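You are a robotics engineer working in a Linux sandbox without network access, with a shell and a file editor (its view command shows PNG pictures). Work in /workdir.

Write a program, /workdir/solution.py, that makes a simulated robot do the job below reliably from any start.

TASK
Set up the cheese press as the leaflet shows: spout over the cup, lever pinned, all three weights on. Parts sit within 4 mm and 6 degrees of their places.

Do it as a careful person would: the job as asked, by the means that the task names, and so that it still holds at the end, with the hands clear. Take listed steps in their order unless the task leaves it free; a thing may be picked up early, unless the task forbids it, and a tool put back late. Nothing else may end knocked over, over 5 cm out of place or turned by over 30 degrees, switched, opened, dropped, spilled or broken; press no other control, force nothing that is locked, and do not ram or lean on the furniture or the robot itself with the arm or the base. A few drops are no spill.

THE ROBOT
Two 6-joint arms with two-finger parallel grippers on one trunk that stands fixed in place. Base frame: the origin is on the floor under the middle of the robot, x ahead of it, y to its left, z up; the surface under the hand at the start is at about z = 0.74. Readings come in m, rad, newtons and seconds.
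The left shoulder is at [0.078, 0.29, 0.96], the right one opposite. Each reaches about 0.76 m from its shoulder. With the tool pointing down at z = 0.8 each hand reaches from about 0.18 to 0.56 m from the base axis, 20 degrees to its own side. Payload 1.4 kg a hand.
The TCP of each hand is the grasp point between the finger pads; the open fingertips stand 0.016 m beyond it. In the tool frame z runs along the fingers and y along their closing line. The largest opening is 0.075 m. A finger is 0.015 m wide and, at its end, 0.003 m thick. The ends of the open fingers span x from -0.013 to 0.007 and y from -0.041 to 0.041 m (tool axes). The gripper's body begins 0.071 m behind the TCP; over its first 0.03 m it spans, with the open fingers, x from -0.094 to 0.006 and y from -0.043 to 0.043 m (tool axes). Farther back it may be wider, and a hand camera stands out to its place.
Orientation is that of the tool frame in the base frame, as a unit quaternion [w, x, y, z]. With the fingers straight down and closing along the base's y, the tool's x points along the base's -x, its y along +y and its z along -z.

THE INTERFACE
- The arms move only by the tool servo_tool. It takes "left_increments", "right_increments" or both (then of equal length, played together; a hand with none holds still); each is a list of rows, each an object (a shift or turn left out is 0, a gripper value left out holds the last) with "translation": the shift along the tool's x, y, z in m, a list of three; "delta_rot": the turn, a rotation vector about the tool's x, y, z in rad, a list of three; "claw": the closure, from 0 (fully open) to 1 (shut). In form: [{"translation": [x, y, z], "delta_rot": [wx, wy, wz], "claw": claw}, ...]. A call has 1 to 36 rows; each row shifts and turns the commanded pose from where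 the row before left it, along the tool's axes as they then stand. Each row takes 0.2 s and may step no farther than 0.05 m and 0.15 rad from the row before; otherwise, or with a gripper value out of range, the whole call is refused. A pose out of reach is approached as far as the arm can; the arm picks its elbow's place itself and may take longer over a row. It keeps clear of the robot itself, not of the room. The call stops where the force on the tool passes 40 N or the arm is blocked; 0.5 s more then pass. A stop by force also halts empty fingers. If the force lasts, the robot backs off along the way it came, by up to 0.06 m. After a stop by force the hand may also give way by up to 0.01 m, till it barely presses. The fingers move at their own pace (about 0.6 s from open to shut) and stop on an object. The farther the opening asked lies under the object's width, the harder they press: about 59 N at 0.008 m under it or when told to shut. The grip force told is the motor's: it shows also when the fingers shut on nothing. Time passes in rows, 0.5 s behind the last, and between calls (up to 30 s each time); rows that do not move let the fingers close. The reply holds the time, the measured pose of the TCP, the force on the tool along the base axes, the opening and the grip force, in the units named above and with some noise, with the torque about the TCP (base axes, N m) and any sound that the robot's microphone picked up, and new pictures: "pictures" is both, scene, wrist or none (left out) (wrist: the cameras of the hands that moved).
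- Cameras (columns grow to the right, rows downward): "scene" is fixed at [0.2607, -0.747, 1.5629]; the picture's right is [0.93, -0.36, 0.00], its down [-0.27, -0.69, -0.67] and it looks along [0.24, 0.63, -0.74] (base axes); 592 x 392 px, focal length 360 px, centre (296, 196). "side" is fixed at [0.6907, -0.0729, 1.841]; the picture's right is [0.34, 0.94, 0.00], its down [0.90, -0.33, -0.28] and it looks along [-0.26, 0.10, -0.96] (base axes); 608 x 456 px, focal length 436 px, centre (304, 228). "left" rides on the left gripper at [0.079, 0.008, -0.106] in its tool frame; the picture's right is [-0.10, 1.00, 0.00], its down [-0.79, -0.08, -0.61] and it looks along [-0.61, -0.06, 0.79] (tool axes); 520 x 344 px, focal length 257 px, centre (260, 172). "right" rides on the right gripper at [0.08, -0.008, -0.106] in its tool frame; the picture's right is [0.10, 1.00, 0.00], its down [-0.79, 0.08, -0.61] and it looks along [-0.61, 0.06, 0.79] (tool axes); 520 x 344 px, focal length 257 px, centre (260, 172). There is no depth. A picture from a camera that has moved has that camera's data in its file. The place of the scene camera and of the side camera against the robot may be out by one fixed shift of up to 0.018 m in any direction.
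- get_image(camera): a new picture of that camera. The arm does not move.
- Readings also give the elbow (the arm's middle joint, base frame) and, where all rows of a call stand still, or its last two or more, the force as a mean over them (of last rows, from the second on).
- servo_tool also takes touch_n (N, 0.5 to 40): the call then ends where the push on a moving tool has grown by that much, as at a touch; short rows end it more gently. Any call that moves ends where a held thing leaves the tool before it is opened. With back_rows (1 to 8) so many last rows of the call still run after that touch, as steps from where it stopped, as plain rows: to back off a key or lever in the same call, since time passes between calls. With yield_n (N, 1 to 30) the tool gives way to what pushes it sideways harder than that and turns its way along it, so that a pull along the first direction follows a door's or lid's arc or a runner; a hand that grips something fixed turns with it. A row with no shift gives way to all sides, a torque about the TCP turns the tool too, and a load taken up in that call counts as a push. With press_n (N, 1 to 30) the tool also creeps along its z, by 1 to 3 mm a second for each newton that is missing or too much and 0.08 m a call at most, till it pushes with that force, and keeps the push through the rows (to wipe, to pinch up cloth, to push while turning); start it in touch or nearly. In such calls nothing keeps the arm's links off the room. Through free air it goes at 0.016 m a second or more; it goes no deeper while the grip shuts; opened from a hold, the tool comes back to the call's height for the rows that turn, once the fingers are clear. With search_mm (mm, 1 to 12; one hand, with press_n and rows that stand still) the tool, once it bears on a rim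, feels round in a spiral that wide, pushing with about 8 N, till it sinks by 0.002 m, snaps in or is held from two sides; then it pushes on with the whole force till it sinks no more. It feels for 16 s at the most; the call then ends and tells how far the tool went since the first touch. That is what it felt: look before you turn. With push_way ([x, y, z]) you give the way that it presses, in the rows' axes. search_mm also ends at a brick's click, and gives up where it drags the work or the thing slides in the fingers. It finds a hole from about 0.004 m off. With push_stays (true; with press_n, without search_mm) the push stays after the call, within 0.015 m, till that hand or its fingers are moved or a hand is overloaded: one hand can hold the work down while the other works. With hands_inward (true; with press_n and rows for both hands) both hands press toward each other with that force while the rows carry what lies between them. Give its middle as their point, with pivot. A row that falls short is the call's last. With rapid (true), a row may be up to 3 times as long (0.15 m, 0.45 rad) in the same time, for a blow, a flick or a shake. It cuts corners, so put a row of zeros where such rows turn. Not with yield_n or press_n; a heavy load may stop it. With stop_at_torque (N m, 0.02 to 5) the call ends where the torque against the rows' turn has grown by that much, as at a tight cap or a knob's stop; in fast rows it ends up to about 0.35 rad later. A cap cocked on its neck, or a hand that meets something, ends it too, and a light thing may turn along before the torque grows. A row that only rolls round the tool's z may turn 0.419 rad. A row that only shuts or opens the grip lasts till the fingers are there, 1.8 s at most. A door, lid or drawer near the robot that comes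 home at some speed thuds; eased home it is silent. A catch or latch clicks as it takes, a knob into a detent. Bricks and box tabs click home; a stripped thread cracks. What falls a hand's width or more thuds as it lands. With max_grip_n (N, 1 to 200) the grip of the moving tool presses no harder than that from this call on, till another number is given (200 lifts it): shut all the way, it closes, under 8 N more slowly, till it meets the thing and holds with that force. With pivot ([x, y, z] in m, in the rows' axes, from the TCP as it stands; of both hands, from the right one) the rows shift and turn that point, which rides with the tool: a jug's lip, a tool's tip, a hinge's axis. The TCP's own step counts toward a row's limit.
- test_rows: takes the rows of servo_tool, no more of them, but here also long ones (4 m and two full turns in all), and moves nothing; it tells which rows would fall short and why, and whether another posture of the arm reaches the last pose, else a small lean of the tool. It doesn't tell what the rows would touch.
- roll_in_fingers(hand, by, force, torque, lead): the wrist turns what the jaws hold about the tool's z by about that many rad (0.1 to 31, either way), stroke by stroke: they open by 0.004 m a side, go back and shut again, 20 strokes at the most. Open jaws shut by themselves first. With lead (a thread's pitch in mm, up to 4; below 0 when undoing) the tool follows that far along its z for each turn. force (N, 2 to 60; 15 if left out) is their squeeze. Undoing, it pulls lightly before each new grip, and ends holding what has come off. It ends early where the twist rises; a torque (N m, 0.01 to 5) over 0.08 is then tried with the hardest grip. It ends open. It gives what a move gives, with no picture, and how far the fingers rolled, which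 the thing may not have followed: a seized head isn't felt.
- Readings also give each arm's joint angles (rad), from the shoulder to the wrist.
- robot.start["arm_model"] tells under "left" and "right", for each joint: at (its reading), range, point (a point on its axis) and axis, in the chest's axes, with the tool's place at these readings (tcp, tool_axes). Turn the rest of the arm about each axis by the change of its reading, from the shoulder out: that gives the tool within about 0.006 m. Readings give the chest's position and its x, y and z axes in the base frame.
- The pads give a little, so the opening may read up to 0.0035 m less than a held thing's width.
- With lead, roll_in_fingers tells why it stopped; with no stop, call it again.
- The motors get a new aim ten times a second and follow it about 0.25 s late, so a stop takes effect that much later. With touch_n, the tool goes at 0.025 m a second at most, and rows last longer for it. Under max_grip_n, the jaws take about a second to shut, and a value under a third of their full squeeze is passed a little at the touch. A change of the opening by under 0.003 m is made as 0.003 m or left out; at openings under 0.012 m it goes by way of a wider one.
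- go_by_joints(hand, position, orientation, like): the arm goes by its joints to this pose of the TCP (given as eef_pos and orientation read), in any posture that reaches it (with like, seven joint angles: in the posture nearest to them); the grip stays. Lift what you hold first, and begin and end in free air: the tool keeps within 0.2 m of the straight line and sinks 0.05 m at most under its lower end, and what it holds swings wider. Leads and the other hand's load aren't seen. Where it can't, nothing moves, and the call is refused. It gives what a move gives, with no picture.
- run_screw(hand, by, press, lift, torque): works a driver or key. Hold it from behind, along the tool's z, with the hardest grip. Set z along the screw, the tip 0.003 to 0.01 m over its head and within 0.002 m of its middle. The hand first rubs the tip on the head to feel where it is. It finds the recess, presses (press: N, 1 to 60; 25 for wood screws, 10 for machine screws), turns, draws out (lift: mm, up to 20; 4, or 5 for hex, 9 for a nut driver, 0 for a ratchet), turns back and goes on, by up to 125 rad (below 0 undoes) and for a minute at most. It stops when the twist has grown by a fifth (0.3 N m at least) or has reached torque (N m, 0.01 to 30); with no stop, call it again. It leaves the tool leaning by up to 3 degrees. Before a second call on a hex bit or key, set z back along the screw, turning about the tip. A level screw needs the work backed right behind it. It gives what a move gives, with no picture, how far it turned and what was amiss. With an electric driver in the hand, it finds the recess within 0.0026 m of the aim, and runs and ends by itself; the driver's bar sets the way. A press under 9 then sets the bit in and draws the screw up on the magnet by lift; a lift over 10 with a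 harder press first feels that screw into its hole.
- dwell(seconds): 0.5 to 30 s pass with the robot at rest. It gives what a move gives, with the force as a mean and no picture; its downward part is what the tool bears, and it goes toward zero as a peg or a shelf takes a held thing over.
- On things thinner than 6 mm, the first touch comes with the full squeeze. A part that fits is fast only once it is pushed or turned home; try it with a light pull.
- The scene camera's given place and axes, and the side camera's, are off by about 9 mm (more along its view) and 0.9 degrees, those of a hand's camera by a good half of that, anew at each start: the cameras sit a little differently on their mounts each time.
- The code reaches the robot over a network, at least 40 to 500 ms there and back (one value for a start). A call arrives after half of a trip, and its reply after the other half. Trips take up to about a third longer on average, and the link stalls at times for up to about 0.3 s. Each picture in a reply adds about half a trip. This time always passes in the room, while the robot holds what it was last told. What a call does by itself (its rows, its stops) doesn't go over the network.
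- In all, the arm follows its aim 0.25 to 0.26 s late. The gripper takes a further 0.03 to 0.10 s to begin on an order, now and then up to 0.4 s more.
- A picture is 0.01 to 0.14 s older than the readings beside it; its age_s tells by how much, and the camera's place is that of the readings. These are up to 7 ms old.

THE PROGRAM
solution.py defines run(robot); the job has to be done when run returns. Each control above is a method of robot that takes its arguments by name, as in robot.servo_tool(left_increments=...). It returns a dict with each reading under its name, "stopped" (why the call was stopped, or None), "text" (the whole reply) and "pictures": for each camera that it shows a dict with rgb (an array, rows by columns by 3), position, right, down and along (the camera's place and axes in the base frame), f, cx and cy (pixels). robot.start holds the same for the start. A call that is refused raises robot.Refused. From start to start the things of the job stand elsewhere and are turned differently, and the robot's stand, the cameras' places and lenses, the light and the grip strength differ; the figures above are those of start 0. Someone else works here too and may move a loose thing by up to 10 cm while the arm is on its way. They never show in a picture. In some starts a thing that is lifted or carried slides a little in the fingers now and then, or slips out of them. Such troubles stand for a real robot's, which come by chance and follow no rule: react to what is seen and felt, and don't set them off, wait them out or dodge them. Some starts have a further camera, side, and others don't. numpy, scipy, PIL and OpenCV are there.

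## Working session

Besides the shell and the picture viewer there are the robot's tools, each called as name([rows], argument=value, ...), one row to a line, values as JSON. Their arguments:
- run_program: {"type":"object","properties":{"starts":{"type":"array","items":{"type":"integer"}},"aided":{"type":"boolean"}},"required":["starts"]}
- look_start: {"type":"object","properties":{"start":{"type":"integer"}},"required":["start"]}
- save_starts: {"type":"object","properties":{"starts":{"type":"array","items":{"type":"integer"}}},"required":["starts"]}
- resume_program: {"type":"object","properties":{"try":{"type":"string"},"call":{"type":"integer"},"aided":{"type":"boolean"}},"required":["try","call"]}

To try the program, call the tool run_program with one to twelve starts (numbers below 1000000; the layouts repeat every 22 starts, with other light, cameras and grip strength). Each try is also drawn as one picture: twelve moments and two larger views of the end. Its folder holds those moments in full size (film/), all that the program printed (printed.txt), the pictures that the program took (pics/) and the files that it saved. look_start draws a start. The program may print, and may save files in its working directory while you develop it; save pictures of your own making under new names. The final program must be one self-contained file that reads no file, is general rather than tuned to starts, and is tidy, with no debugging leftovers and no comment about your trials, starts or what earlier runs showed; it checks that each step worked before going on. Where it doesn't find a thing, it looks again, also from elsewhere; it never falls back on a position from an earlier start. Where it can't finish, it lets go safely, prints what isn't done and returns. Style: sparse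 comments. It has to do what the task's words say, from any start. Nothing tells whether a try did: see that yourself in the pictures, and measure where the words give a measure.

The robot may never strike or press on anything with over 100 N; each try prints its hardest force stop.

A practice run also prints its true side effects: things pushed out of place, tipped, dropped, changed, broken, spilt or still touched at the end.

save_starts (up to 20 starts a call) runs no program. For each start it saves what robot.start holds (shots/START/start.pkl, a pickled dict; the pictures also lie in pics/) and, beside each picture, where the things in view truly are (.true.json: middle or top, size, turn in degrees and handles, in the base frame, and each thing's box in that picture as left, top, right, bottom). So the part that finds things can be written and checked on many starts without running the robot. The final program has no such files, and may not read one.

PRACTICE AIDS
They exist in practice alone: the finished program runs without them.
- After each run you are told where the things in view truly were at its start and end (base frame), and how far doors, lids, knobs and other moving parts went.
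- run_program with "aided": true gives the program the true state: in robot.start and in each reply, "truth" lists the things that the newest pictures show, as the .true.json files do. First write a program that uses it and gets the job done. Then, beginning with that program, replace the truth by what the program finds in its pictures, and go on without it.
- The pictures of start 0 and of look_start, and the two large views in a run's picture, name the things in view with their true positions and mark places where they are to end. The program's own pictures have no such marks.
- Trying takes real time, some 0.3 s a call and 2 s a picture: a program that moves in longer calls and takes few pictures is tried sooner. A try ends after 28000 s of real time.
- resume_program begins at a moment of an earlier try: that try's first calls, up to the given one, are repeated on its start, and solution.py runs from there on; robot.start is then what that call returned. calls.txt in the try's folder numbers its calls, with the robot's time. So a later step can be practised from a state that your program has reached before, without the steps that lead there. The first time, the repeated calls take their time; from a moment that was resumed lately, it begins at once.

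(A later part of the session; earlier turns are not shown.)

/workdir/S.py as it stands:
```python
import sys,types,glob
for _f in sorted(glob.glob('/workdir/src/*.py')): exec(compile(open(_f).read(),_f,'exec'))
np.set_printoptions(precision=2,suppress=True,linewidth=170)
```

```bash
cd /workdir && ls && wc -l src/*.py && cat t_mock.py
```

```text
S.py
build.py
dev
dv.py
ed.py
ev
ev.sh
ev_pic.py
ev_rec.py
ev_run.py
ev_show.py
ev_slip.py
ex
lf.sh
lg.sh
lv.py
mont.py
pics
pl.py
rl.py
rp.py
runs
shots
solution.py
src
start0
t_all.py
t_cam.py
t_crop.py
t_dbg.py
t_err.py
t_err2.py
t_find.py
t_fing.py
t_fric.py
t_lab.py
t_mock.py
t_pin.py
t_plan.py
t_rough.py
t_smoke.py
t_stiff.py
t_stiff2.py
t_survey.py
t_track.py
t_x.py
tl.py
v
   173 src/a_geometry.py
   249 src/b_shapes.py
   246 src/c_world.py
    39 src/d_body.py
   322 src/e_vision.py
   257 src/f_search.py
   134 src/g_room.py
   224 src/h_plan.py
   266 src/i_pilot.py
   531 src/j_job.py
  2441 total
"""t_mock.py L...: the whole job on a kinematic stand-in, without vision; prints troubles"""
from t_plan import *
import S as M, traceback
V=os.environ.get('V')
class Mock:
    class Refused(Exception): pass
    def __init__(s,job): s.job=job; s.clock=0; s.cmd={a:chain(a.side,a.q)[6] for a in job.world.arms}; s.width={a:.075 for a in job.world.arms}; s.q={a:a.q for a in job.world.arms}
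    def servo_tool(s,max_grip_n=None,**k):
        r={'stopped':None}
        assert len({len(v) for v in k.values()})==1
        for a in s.cmd:
            for row in k.get(a.name+'_increments',[]):
                t=np.r_[row.get('translation',[0]*3),row.get('delta_rot',[0]*3)]
                if norm(t[:3])>.05 or norm(t[3:])>.15: raise s.Refused('step %s'%t)
                s.cmd[a]=s.cmd[a]@nudge(t); q=joints_for(a.side,s.cmd[a])
                if not ((q>LOW)&(q<HIGH)).all(): r['reach']=1; break
                q=q-a.load(chain(a.side,q))/STIFFNESS; s.q[a]=q-np.clip(q-s.q[a],-FRICTION,FRICTION)
                if 'claw' in row: s.width[a]=.075*(1-row['claw']) or s.job.expect
            T=chain(a.side,s.q[a])[6]; x,y,z,w=Rotation.from_matrix(T[:3,:3]).as_quat()
            r.update({a.name+'_joint angles':np.insert(s.q[a],2,0),a.name+'_eef_pos':T[:3,3],a.name+'_orientation':[w,x,y,z],a.name+'_width':s.width[a]})
        s.clock+=.2*len(next(iter(k.values())))+.9
        return r
class MJ(Job):
    def look(s,arm,*wanted):
        for t in wanted: t.share=.9
        s.robot.clock+=.3; return list(wanted)
    def take(s,arm,thing,berth,*a):
        s.expect=berth.width; s.say('take',thing,arm); return super().take(arm,thing,berth,*a)
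    def recover(s,thing,e): s.out.append('TROUBLE %s: %s @%s'%(thing.name,e,'<'.join(f.name for f in traceback.extract_tb(e.__traceback__)[:0:-1][:4]))); super().recover(thing,e)
    def put_down(s,arm,thing,*a): s.say('down',thing,arm); return super().put_down(arm,thing,*a)
    def say(s,what,thing,arm):
        if V: s.out.append('%s %s %s %.0f'%(what,thing.name[:3],arm.name[0],s.robot.clock))
    def mount(s,step,aside=False):
        if aside: s.out.append('ASIDE '+step.name)
        return super().mount(step,aside)
Fit.press=(lambda f: lambda s,push,wiggle=False: (f(s,push*1e-3,True),s.job.glide(s.arm,s.target(0))))(Fit.press)
_mv=Fit.move
Fit.move=lambda s,gap,offset=EYE,push=0.,sideways=np.zeros(3): _mv(s,gap,offset,push*1e-3,sideways*1e-3)
def mock(s):
    w=world_of(s); j=MJ.__new__(MJ); j.robot=type('R',(),{'start':tl.start(s)}); MJ.__init__(j,j.robot); j.world=w; j.out=[]
    for a in w.arms: a.command=a.reading=chain(a.side,a.q)[6]; a.width=.075
    j.robot=Mock(j); return j
if __name__=='__main__':
  for s in map(int,sys.argv[1:]):
    t0=time.process_time(); j=mock(s)
    for t in j.world.things.values():
        if not t.known and t.name!='rack': j.out.append('unknown '+t.name)
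    try: j.assemble(); j.finish()
    except Trouble as e: j.out.append('STOP %s'%e)
    except Exception: j.out.append(traceback.format_exc()[-900:])
    o=[x for i,x in enumerate(j.out) if x not in j.out[:i]]
    print('L%d %.0fs cpu %.0f left %s | '%(s,j.robot.clock,time.process_time()-t0,[st.name for st in STEPS if not j.world.things[st.name].fitted][:1])+' | '.join(o),flush=True)
```

```bash
cd /workdir && cat src/j_job.py
```

```text
# ------------------------------------------------------------------ the job

class Step:
    """Where a part belongs on its support, how deep it goes in and with how much play; in mm and degrees."""

    def __init__(self, name, support, at, depth, play, marks=((0, 0, 0),), way=-Z, lean=0, watched=False, squeeze=200):
        self.name, self.support, self.at, self.way = name, support, shift(*at), way
        self.depth, self.play, self.marks = depth * MM, play * MM, np.array(marks) * MM
        self.lean, self.watched, self.squeeze = lean * DEG, watched, squeeze


STEPS = [
    Step('cup', 'base', (0, -113, 5.5), 4.2, 2.0, squeeze=14),
    Step('pan', 'base', (0, 0, 48), 7, 1.3),
    Step('mold', 'pan', (0, 0, 4.5), 4.5, 1.3),
    Step('follower', 'mold', (0, 0, 37.3), 21.5, 2),
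    Step('post', 'base', (90, 0, 26), 22, 1.5, [(0, -17, 0), (0, 17, 0)], lean=6.5, watched=True),
    Step('bar', 'base', (0, 0, 140), 68, 1.5, [(-90, 0, 0), (90, 0, 0)], watched=True),
    Step('plunger', 'bar', (0, 0, -16.5), 34.5, 1.5, [(-10, 0, 0), (10, 0, 0)], lean=6.5),
    Step('lever', 'base', (56, 0, 177), 31, 1.5, [(-146, 0, 0), (34, 0, 0)], watched=True),
    Step('pin', 'base', (-90, -8, 187), 42, 1.2, [(0, 33, 0), (0, 13, 0)], Y, watched=True),
    Step('spindle', 'lever', (145, 0, 1), 19, 1.2, lean=9, watched=True),
    *[Step(f'weight {n + 1}', 'spindle', (0, 0, 22 + 15 * n), 58 - 15 * n, 1.8) for n in range(3)]]
HOVER, LIFT = 0.022, 0.045 * UP
LEVER = Step('lever', 'base', (56, 0, 177), 0, 0, [(-146, 0, 10)])


class Fit:
    """A held part on its way into its place."""

    stride, nudging = 11 * MM, 2.5

    def __init__(self, job, thing, step, berth):
        self.job, self.thing, self.step, self.berth = job, thing, step, berth
        self.arm, self.other = thing.holder, job.world.other(thing.holder)
        self.support, self.watched = job.world.things[step.support], False
        self.turn = thing.turns[turn_of(inv(berth.grip @ thing.local) @ thing.turns).argmin()]
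        self.axes = job.seat(step)[:3, :3]
        self.way = self.axes @ step.way

    def target(self, gap, offset=EYE):
        return self.job.seat(self.step, gap) @ offset @ self.turn @ inv(self.thing.local)

    @property
    def marks(self):
        return apply(self.thing.local @ inv(self.turn), self.step.marks)

    @property
    def gap(self):
        return -(apply(inv(self.job.seat(self.step)) @ self.arm.tool, self.marks) - self.step.marks).mean(0) @ self.step.way

    def line_up(self, gap, within, most, offset=EYE):
        weights = np.eye(3) - 0.75 * bool(gap) * np.outer(self.way, self.way)
        self.job.bring(self.arm, self.target(gap, offset), within, self.marks, most, weights)

    def move(self, gap, offset=EYE, push=0.0, sideways=np.zeros(3)):
        return {self.arm: (self.target(gap, offset), push * self.way + self.axes @ sideways, self.marks.mean(0))}

    def observe(self):
        """Looks at the part and its support; tells whether the part was seen."""
        lever = self.job.world.things['lever']
        self.support.unsettle((0.15, 0.15, 0.05), (0.02, 0.02, 0.05))
        if self.thing.kind in ('spindle', 'weight'):
            lever.loosen(spread(0.1, (0.3, 0.3, 0.05)), lever.pose @ shift(-100, 0, 10))
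        wanted = [self.support] + [self.other.held] * bool(self.other.held)
        seen = self.job.watch_load(self.arm, *wanted)
        return self.watched and self.thing in self.job.look(self.other, self.thing, *wanted) or seen

    def tip_in(self):
        """Leans the part so that a corner dips into the hole, and slides it against the far walls."""
        depth, arm = self.step.depth, self.arm
        sides = unit(grid((-1, 1), (-1, 1), (0,)))
        leans = nudge(np.c_[0 * sides, np.cross(Z, sides) * self.step.lean])
        Q = arm.solve(self.target(depth, leans))
        k = np.argmin(np.minimum(strain(Q) + crowding(Room(arm).clearance(Q)), 50) + arm.world.random.random(4))
        start = pose(-sides[k] * (1.8 * MM + 0.1 * np.abs(self.step.marks).max())) @ leans[k]
        self.line_up(depth + 6 * MM, MM, 4, start)
        self.job.shove([self.move(depth - 4 * MM, start), self.move(depth - 2 * MM, start, 2)])
        self.job.shove([self.move(depth - 2 * MM, leans[k], 2, 4 * sides[k]),
                        self.move(depth - 5 * MM, between(EYE, leans[k], 2)[0], 3)])
        return self.gap < depth - 3 * MM

    def sway(self, gap, push, side):
        """A move that swings the part's tip to one side, about the mouth of the hole."""
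        step = self.step
        mouth = pose(step.marks.mean(0) - step.way * max(step.depth - gap, 0))
        swing = nudge(np.r_[0, 0, 0, np.cross(step.way, side) * 1.5 * DEG])
        return self.move(gap, mouth @ swing @ inv(mouth), push, self.nudging * side)

    def press(self, push, wiggle=False):
        gap, across = self.gap - np.sign(push) * 2 * MM, np.cross(self.step.way, X)
        angles = self.arm.world.random.uniform(0, 7) + 1.05 * np.arange(8 * wiggle)
        moves = [self.sway(gap, push, math.cos(a) * across + math.sin(a) * X) for a in angles]
        self.job.shove(moves + [self.sway(gap, push, 0 * X)], 0.006)
        self.job.shove([self.sway(self.gap - np.sign(push) * MM, 0, 0 * X)], 0.006)

    def slide(self, goal, patience=4):
        """Moves the part in or out, pressing and wiggling where it sticks; tells whether it got to that gap."""
        sign, stalls = np.sign(self.gap - goal), 0
        for _ in range(24):
            before, lead = self.gap, self.arm.lead
            left = sign * (before - goal)
            if left < 2.5 * MM or stalls > patience:
                break
            if stalls:
                self.press(sign * max(stalls, 2), stalls > 1)
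                stalls = 0 if sign * (before - self.gap) > 1.5 * MM else stalls + 1
            else:
                stride = min(self.stride, max(6 * MM, left - 3 * MM), left + 2 * MM)
                self.job.glide(self.arm, self.target(before - sign * stride), 0.5, 4 * MM)
                if sign * (before - self.gap) < 0.4 * stride:
                    self.arm.lead, stalls = lead, 1
        return left < 2.5 * MM

    def sink(self):
        home = self.slide(0)
        if home:
            self.press(1.5)
        return home

    def prepare(self, again):
        if self.step.watched or again:
            self.watched |= self.job.spot(self.other, self.thing, self.step, self.job.seat(self.step, self.step.depth) @ self.turn)

    def enter(self):
        step = self.step
        self.line_up(step.depth + 9 * MM, 2 * MM, 2)
        if not self.observe():
            self.job.unsure = True
            raise Trouble('it is not seen in the hand')
        lead = self.arm.lead
        if not step.lean:
            self.line_up(step.depth + 4 * MM, 0.5 * step.play, 5)
        if not step.lean or self.tip_in():
            self.sink()
        for last in (False, True):
            self.arm.lead = lead
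            self.job.glide(self.arm, self.arm.tool, 0)
            self.observe()
            if last or not 3 * MM < self.gap < step.depth - 3 * MM or not self.sink():
                return self.gap < 3 * MM

    def withdraw(self):
        """Draws the part out again, or leaves it where it is stuck."""
        with suppress(Trouble):
            if self.slide(self.step.depth + 6 * MM):
                return self.job.glide(self.arm, self.target(self.step.depth + HOVER), 0.3, 0.008)
        self.job.set_free(self.arm, self.berth, self.job.world.base)
        raise Trouble('it is stuck')

    def run(self):
        job = self.job
        job.travel(self.arm, self.arm.solve(self.target(self.step.depth + HOVER)))
        seen = self.observe()
        for attempt in range(4):
            try:
                self.prepare(attempt or not seen)
                if self.enter():
                    break
            except Trouble:
                if not self.arm.emptied and self.gap < self.step.depth + 3 * MM:
                    self.withdraw()
                raise
            self.withdraw()
        else:
            raise Trouble('it does not go in')
        job.set_free(self.arm, self.berth, self.support)
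        seen = [self.thing in job.look(arm, self.thing, self.support) for arm in (self.arm, self.other)[:1 + self.watched]]
        if not (any(seen) and job.in_place(self.thing, self.step)):
            self.thing.unsettle(1.5, 2)
            self.thing.known = bool(job.look_over([self.thing], self.support, 2))


class PinFit(Fit):
    """Once the pin is in the front prong, the other hand holds the lever level until the pin has passed through it."""

    stride, nudging = 8 * MM, 1.5

    def observe(self):
        self.job.cradle()
        return super().observe()

    def take_lever(self):
        job, lever = self.job, self.job.world.things['lever']
        room = Room(self.other, [lever], self.arm.solve(self.target(0)))
        fits = berths(self.other, lever, lever.pose, grips_for(lever), 0.01 * UP, room=room)
        cost = fits.cost + 6 * np.abs(fits.grip[:, 0, 3] + 0.1) + job.dislike(lever.pose @ fits.grip)
        if np.isinf(cost.min()):
            raise Trouble('the lever cannot be held')
        job.take(self.other, lever, some(fits, cost.argmin()), 200)
        self.lever = Fit(job, lever, LEVER, self.other.berth)

    def lever_offset(self, right, up):
        """Moves the lever's hole by some millimetres; the lever rocks on the plunger."""
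        return shift(right - 56) @ rot(1, up / 90) @ shift(56)

    def sway(self, gap, push, side):
        move = super().sway(gap, push, side)
        if self.other.held:
            move.update(self.lever.move(0, self.tap @ self.lever_offset(2 * side[0], 2 * side[2]), 0, -1.2 * side))
        return move

    def thread(self):
        """Tries the lever at its reckoned place and round it, until the pin passes."""
        self.observe()
        self.take_lever()
        for n, tap in enumerate(((0, 0), (0, 0), (0, -2), (0, 2), (2, 0), (-2, 0))):
            self.tap = self.lever_offset(*tap)
            for _ in range(1 if n else 2):
                self.observe()
                self.lever.line_up(0, 0.6 * MM, 4, self.tap)
            if self.slide(19 * MM, 3) or self.gap < 24 * MM:
                break
            self.slide(34 * MM, 3)
        self.job.set_free(self.other, self.other.berth, self.job.world.base)
        self.lever.thing.fitted = True
        self.prepare(True)
        self.observe()
        return self.gap < 28 * MM

    def sink(self):
        return (self.gap < 28 * MM or self.slide(33.5 * MM) and self.thread()) and super().sink()


class Job(Pilot):
    unsure, shunned, reason = False, (), 'it would not stay'

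    def seat(self, step, gap=0.0):
        T = self.world.things[step.support].pose @ pose(-gap * step.way) @ step.at
        if step.support in ('pan', 'mold'):
            T = pose(np.r_[self.world.base.pose[:2, 3] - T[:2, 3], 0] / 2) @ T
        return T

    def misfit(self, thing, step):
        """How far a part is from its place, by what angle it leans and by what angle it is turned."""
        off = inv(self.seat(step)) @ thing.pose
        axis = 1 if thing.kind == 'pin' else 2
        centre = np.zeros(3) if thing.kind == 'pan' else thing.shape.middle
        return (norm(apply(off, centre) - centre), math.acos(min(off[axis, axis], 1)),
                turn_of(off @ thing.turns).min() if len(thing.turns) < 3 else 0.0)

    def in_place(self, thing, step, within=3.5 * MM):
        far, lean, turn = self.misfit(thing, step)
        return (thing.known and far < within + 4 * MM * (thing.kind == 'lever') and turn < 5 * DEG
                and lean < (3 if step.depth < 8 * MM else 5.5) * DEG)

    def cradle(self):
        """Takes in that the forks keep the lever in line."""
        self.world.assume(self.world.things['lever'], self.world.base, self.seat(LEVER), spread((50, 0.6, 50), (2, 20, 0.3)))

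    def settle(self, thing, step):
        """Takes in that a part is in its place."""
        thing.fitted, seat = True, self.seat(step)
        thing.attach(self.world.things[step.support])
        if thing.kind == 'lever':
            self.cradle()
        elif thing.kind not in ('pin', 'spindle'):
            level = seat @ thing.turns[turn_of(inv(thing.pose) @ seat @ thing.turns).argmin()]
            self.world.assume(thing, thing.parent, level, spread((step.play / MM,) * 2 + (1,), (0.5, 0.5, 90)))

    def dislike(self, tools):
        """A cost for the poses near those at which a grip has just failed."""
        return sum(1.5 * ((turn_of(inv(T) @ tools) < 0.3) & (norm(T[:3, 3] - tools[:, :3, 3], axis=1) < 0.03)) for T in self.shunned)

    def take(self, arm, thing, berth, squeeze):
        """Goes round a thing, watching it on the way, and grips it; a hand that holds it lets go."""
        def target(gap):
            return thing.pose @ pose(gap * berth.way) @ berth.grip

        planned, seen, giver = target(0), False, thing.holder
        self.shunned += planned,
        self.travel(arm, arm.solve(target(STANDOFF)), berth.opening)
        for gap, within in ((0.02, 3 * MM), (0, 1.3 * MM)):
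            seen |= thing in self.look(arm, thing)
            off = twist_of(inv(planned) @ target(0))
            if not thing.known or norm(off[:3]) > 7 * MM or norm(off[3:]) > 9 * DEG:
                if gap == 0:
                    self.glide(arm, pose(planned[:3, :3] @ inv(berth.grip)[:3, :3] @ berth.way * STANDOFF) @ planned)
                self.shunned = ()
                raise Trouble('it has moved')
            if not seen:
                thing.known = bool(thing.holder) or thing.fitted
                raise Trouble('it is not to be seen')
            self.bring(arm, target(gap), within)
        self.grip(arm, 0, max_grip_n=squeeze)
        T = thing.pose
        if not -5.5 * MM < arm.width - berth.width < 4 * MM:
            self.let_go(arm, berth, T)
            thing.unsettle(5, 5)
            raise Trouble('the grip is amiss')
        if giver:
            self.grip(giver, giver.berth.opening, max_grip_n=200)
            giver.held = None
        self.hold(arm, thing, berth)
        self.shunned = ()
        if giver:
            self.let_go(giver, giver.berth, T)

    def hold(self, arm, thing, berth):
        """Takes in that the thing is now centred between this hand's fingers."""
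        thing.attach(arm)
        thing.local = thing.local @ berth.grip @ inv(berth.held)
        thing.loosen(spread((1, 2.5, 1), (2.5, 2, 2.5)), arm.tool)
        A = adjoint(berth.held)
        slack_y = 1.5 if berth.width < 6 * MM else 0.4
        self.world.assume(thing, arm, arm.tool @ inv(berth.held), A @ spread((8, slack_y, 8), (3 * slack_y, 20, 3 * slack_y)) @ A.T)
        arm.held, arm.gripped, arm.berth, thing.fitted = thing, arm.width, berth, False

    def let_go(self, arm, berth, T):
        """Opens the fingers and draws them back from a thing at the pose T."""
        self.grip(arm, berth.opening, max_grip_n=200)
        self.glide(arm, pose(T[:3, :3] @ berth.way * STANDOFF) @ arm.tool)

    def watch_load(self, arm, *others):
        """Tells whether the held thing is seen."""
        thing = arm.held
        if arm.emptied:
            raise Trouble('it has slipped out')
        return thing in self.look(arm, thing, self.world.base, *others) or regain(self.views[-1], thing)

    def spot(self, arm, thing, step, T):
        """Brings the free hand's camera to where it best sees the part meet its support."""
        world, worker = self.world, thing.holder
        support, marks = world.things[step.support], apply(T, step.marks)
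        lateral, centre = np.eye(3) - 0.7 * np.outer(*[support.pose[:3, :3] @ step.way] * 2), marks.mean(0)
        shifts = np.concatenate([lateral @ np.c_[np.eye(3), -skew(mark - centre)] for mark in marks])

        def information(eye):
            doubt = 0
            for each, turn in ((thing, 15), (support, 0.3)):
                sight = eye.sight(each.shape, each.pose, eye.screens(each), 200)
                A = sight.rates(np.zeros(6))[2] @ adjoint(inv(each.pose) @ pose(centre))
                weight = 0.05 * sight.weight * np.exp(-(cdist(apply(each.pose, sight.rows[:, 0]), marks).min(1) / 0.055) ** 2)
                doubt = doubt + np.linalg.inv(A.T @ (A * weight[:, None]) + np.linalg.inv(spread(10, turn)))
            return np.linalg.inv(doubt)

        own = information(Eye(world, worker, worker.tool, worker.width)) + np.linalg.inv(spread(2, 2))
        path = worker.solve(np.array([self.seat(step, gap) for gap in (0, step.depth / 2)]) @ inv(self.seat(step)) @ T @ inv(thing.local))
        path = path[slack(path) > 0]
        beads = body_beads(worker.frames(path), WIDEST).reshape(-1, 3)
        return self.view_from(
            arm, viewpoints(arm, marks, 0.15, 0.34),
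            lambda eye, _: 1 / np.trace(shifts @ np.linalg.solve(own + information(eye), shifts.T)),
            (beads, np.tile(RADII, len(path))) if len(path) else None)

    def set_free(self, arm, berth, parent=None):
        thing, arm.held = arm.held, None
        T = arm.tool @ inv(berth.grip)
        self.glide(arm, arm.tool, 0)
        thing.attach(parent)
        thing.unsettle(1, 1.5)
        self.let_go(arm, berth, T)

    def put_down(self, arm, thing, T, berth):
        """Sets the held thing on the table at the pose T."""
        turn = berth.grip @ thing.local
        self.travel(arm, arm.solve(shift(z=35) @ T @ berth.grip))
        self.watch_load(arm)
        self.bring(arm, shift(z=8) @ T @ turn @ inv(thing.local), 2 * MM)
        self.glide(arm, shift(z=-6) @ T @ turn @ inv(thing.local), 0, 4 * MM)
        self.set_free(arm, berth)
        lay_down(thing, 2)
        if thing not in self.look(arm, thing):
            thing.known = False
            self.seek(thing, thing.middle)

    def hand_over(self, giver, thing, move, squeeze):
        self.travel(giver, giver.solve(move.at @ inv(thing.local)))
        self.watch_load(giver)
        giver.berth = move.berth
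        self.take(self.world.other(giver), thing, move.second, squeeze)

    def advance(self, thing, step, aside):
        """Makes the next move that brings a part nearer to its place, or aside; tells whether it has been laid aside."""
        world, seat = self.world, self.seat(step)
        carry = -(seat[:3, :3] @ step.way) * (step.depth + HOVER)
        lodged = world.things[step.support].fitted or step.support == 'base'
        lift = carry if lodged and norm(thing.pose[:3, 3] - seat[:3, 3]) < step.depth + 0.01 else LIFT
        fitters = [] if aside or self.unsure else [world.left] if thing.kind == 'pin' else world.arms
        move = plan(thing, seat, carry, lift, fitters, self.dislike)
        if not move:
            thing.known = bool(thing.holder)
            raise Trouble('no way to grip it')
        arm = move.arm
        self.park(world.other(arm))
        if not thing.holder:
            self.take(arm, thing, move.first, step.squeeze)
            self.glide(arm, pose(lift) @ arm.tool, 0.5, 0.01)
            self.watch_load(arm)
        elif move.kind == 'relay':
            self.put_down(arm, thing, move.at, move.berth)
            self.unsure = False
            return aside
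        elif move.kind == 'handover':
            self.hand_over(arm, thing, move, step.squeeze)
        else:
            (PinFit if thing.kind == 'pin' else Fit)(self, thing, step, move.berth).run()
            if not self.in_place(thing, step):
                raise Trouble('it is not in its place')
        return False

    def mount(self, step, aside=False):
        """Brings a part to its place, or out of the way, whatever happens to it meanwhile."""
        thing, troubles, self.shunned = self.world.things[step.name], 0, ()
        for _ in range(24):
            try:
                for needed in (self.world.base, thing):
                    if not needed.known:
                        self.seek(needed, needed.middle if needed.middle[2] > 0.7 else None)
                if not aside and not thing.holder and self.in_place(thing, step):
                    self.settle(thing, step)
                    return True
                if self.advance(thing, step, aside):
                    return True
            except Trouble as trouble:
                self.recover(thing, trouble)
                troubles += 1
            if troubles > (2 if aside and not thing.holder else 9):
                break
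        return False

    def recover(self, thing, trouble):
        self.reason = trouble
        for arm in self.world.arms:
            held = arm.held
            if held and arm.emptied:
                held.attach(None)
                arm.held, held.known, self.unsure = None, False, False
            elif held and held is not thing:
                with suppress(Trouble):
                    self.set_free(arm, arm.berth, self.world.base)
                held.fitted = True

    def loose(self):
        return [(step, thing) for step in STEPS for thing in [self.world.things[step.name]] if thing.known and not thing.fitted]

    def clear_the_way(self):
        """Lays aside the parts that the growing press would put out of reach."""
        world, places, built, gone = self.world, {'base': self.world.base.pose}, [], []

        def effort(thing, *imagined):
            costs = []
            for arm in world.arms:
                room = Room(arm, [thing] + gone * bool(imagined), world.other(arm).home)
                room.shapes += imagined
                grips, first = pickups(arm, thing, LIFT, room=room)
                costs.append((grips.costs + first.cost).min())
            return min(costs)

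        for step in STEPS:
            thing = world.things[step.name]
            if built and thing.known and not thing.fitted and norm(thing.middle - world.base.middle) < 0.36:
                if effort(thing, *built) > effort(thing) + 3:
                    self.mount(step, True)
            places[step.name] = places[step.support] @ step.at
            built.append((thing.shape, places[step.name]))
            gone.append(thing)

    def unburden(self, thing):
        """Lays aside what lies on a part."""
        for step, other in self.loose():
            if thing.known and other is not thing:
                P = apply(pose(np.outer((0.3, 0.6, 1), LIFT)) @ thing.pose, thing.shape.probes)
                if gaps_to(other.shape, other.pose, P, 0).min() < 0:
                    self.mount(step, True)

    def look_over(self, things, beside, least=1):
        """Looks at some things from fresh places, until each was seen so many times; gives those that were seen."""
        counts = dict.fromkeys(things, 0)

        def rate(eye, _):
            return sum(min(eye.sight(t.shape, t.pose, eye.screens(t), 40).weight.sum(), 300) ** 0.5 for t in wanted)

        for arm in self.world.arms * 2:
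            wanted = [thing for thing in things if counts[thing] < least and thing.known]
            if wanted:
                self.park(self.world.other(arm))
                if self.view_from(arm, viewpoints(arm, [t.middle for t in wanted], 0.2, 0.34), rate, most=30):
                    for thing in set(self.look(arm, beside, *wanted)) & set(wanted):
                        counts[thing] += 1
        return [thing for thing in things if counts[thing] and thing.known]

    def inspect(self):
        """Looks the press over; a part that is not in its place counts as loose again."""
        things = [self.world.things[step.name] for step in STEPS]
        for thing in things:
            thing.unsettle(0.3, 0.2)
        seen = self.look_over(things, self.world.base)
        for step, thing in zip(STEPS, things):
            thing.known = thing in seen
            thing.fitted = self.in_place(thing, step, 5 * MM)

    def assemble(self):
        things = [self.world.things[step.name] for step in STEPS]
        self.clear_the_way()
        for _ in range(3):
            for n, (step, thing) in enumerate(zip(STEPS, things)):
                if not thing.fitted:
                    if n and any(later.fitted for later in things[n:]):
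                        raise Trouble(f'the {step.name} has shifted')
                    self.unburden(thing)
                    if not self.mount(step):
                        raise Trouble(f'{step.name}: {self.reason}')
            self.inspect()
            if all(thing.fitted for thing in things):
                return

    def finish(self):
        """Lays down whatever is still held and takes the hands away."""
        for step in STEPS:
            if self.world.things[step.name].holder:
                self.mount(step, True)
        for arm in self.world.arms * 2:
            with suppress(Trouble):
                if arm.held:
                    self.set_free(arm, arm.berth)
                self.park(arm)


def run(robot):
    job = Job(robot)
    try:
        job.survey()
        job.assemble()
    except Trouble as trouble:
        print('Stopped:', trouble)
    job.finish()
    missing = [step.name for step in STEPS if not job.world.things[step.name].fitted]
    print('Not done: ' + ', '.join(missing) if missing else 'The press is set up.')
```

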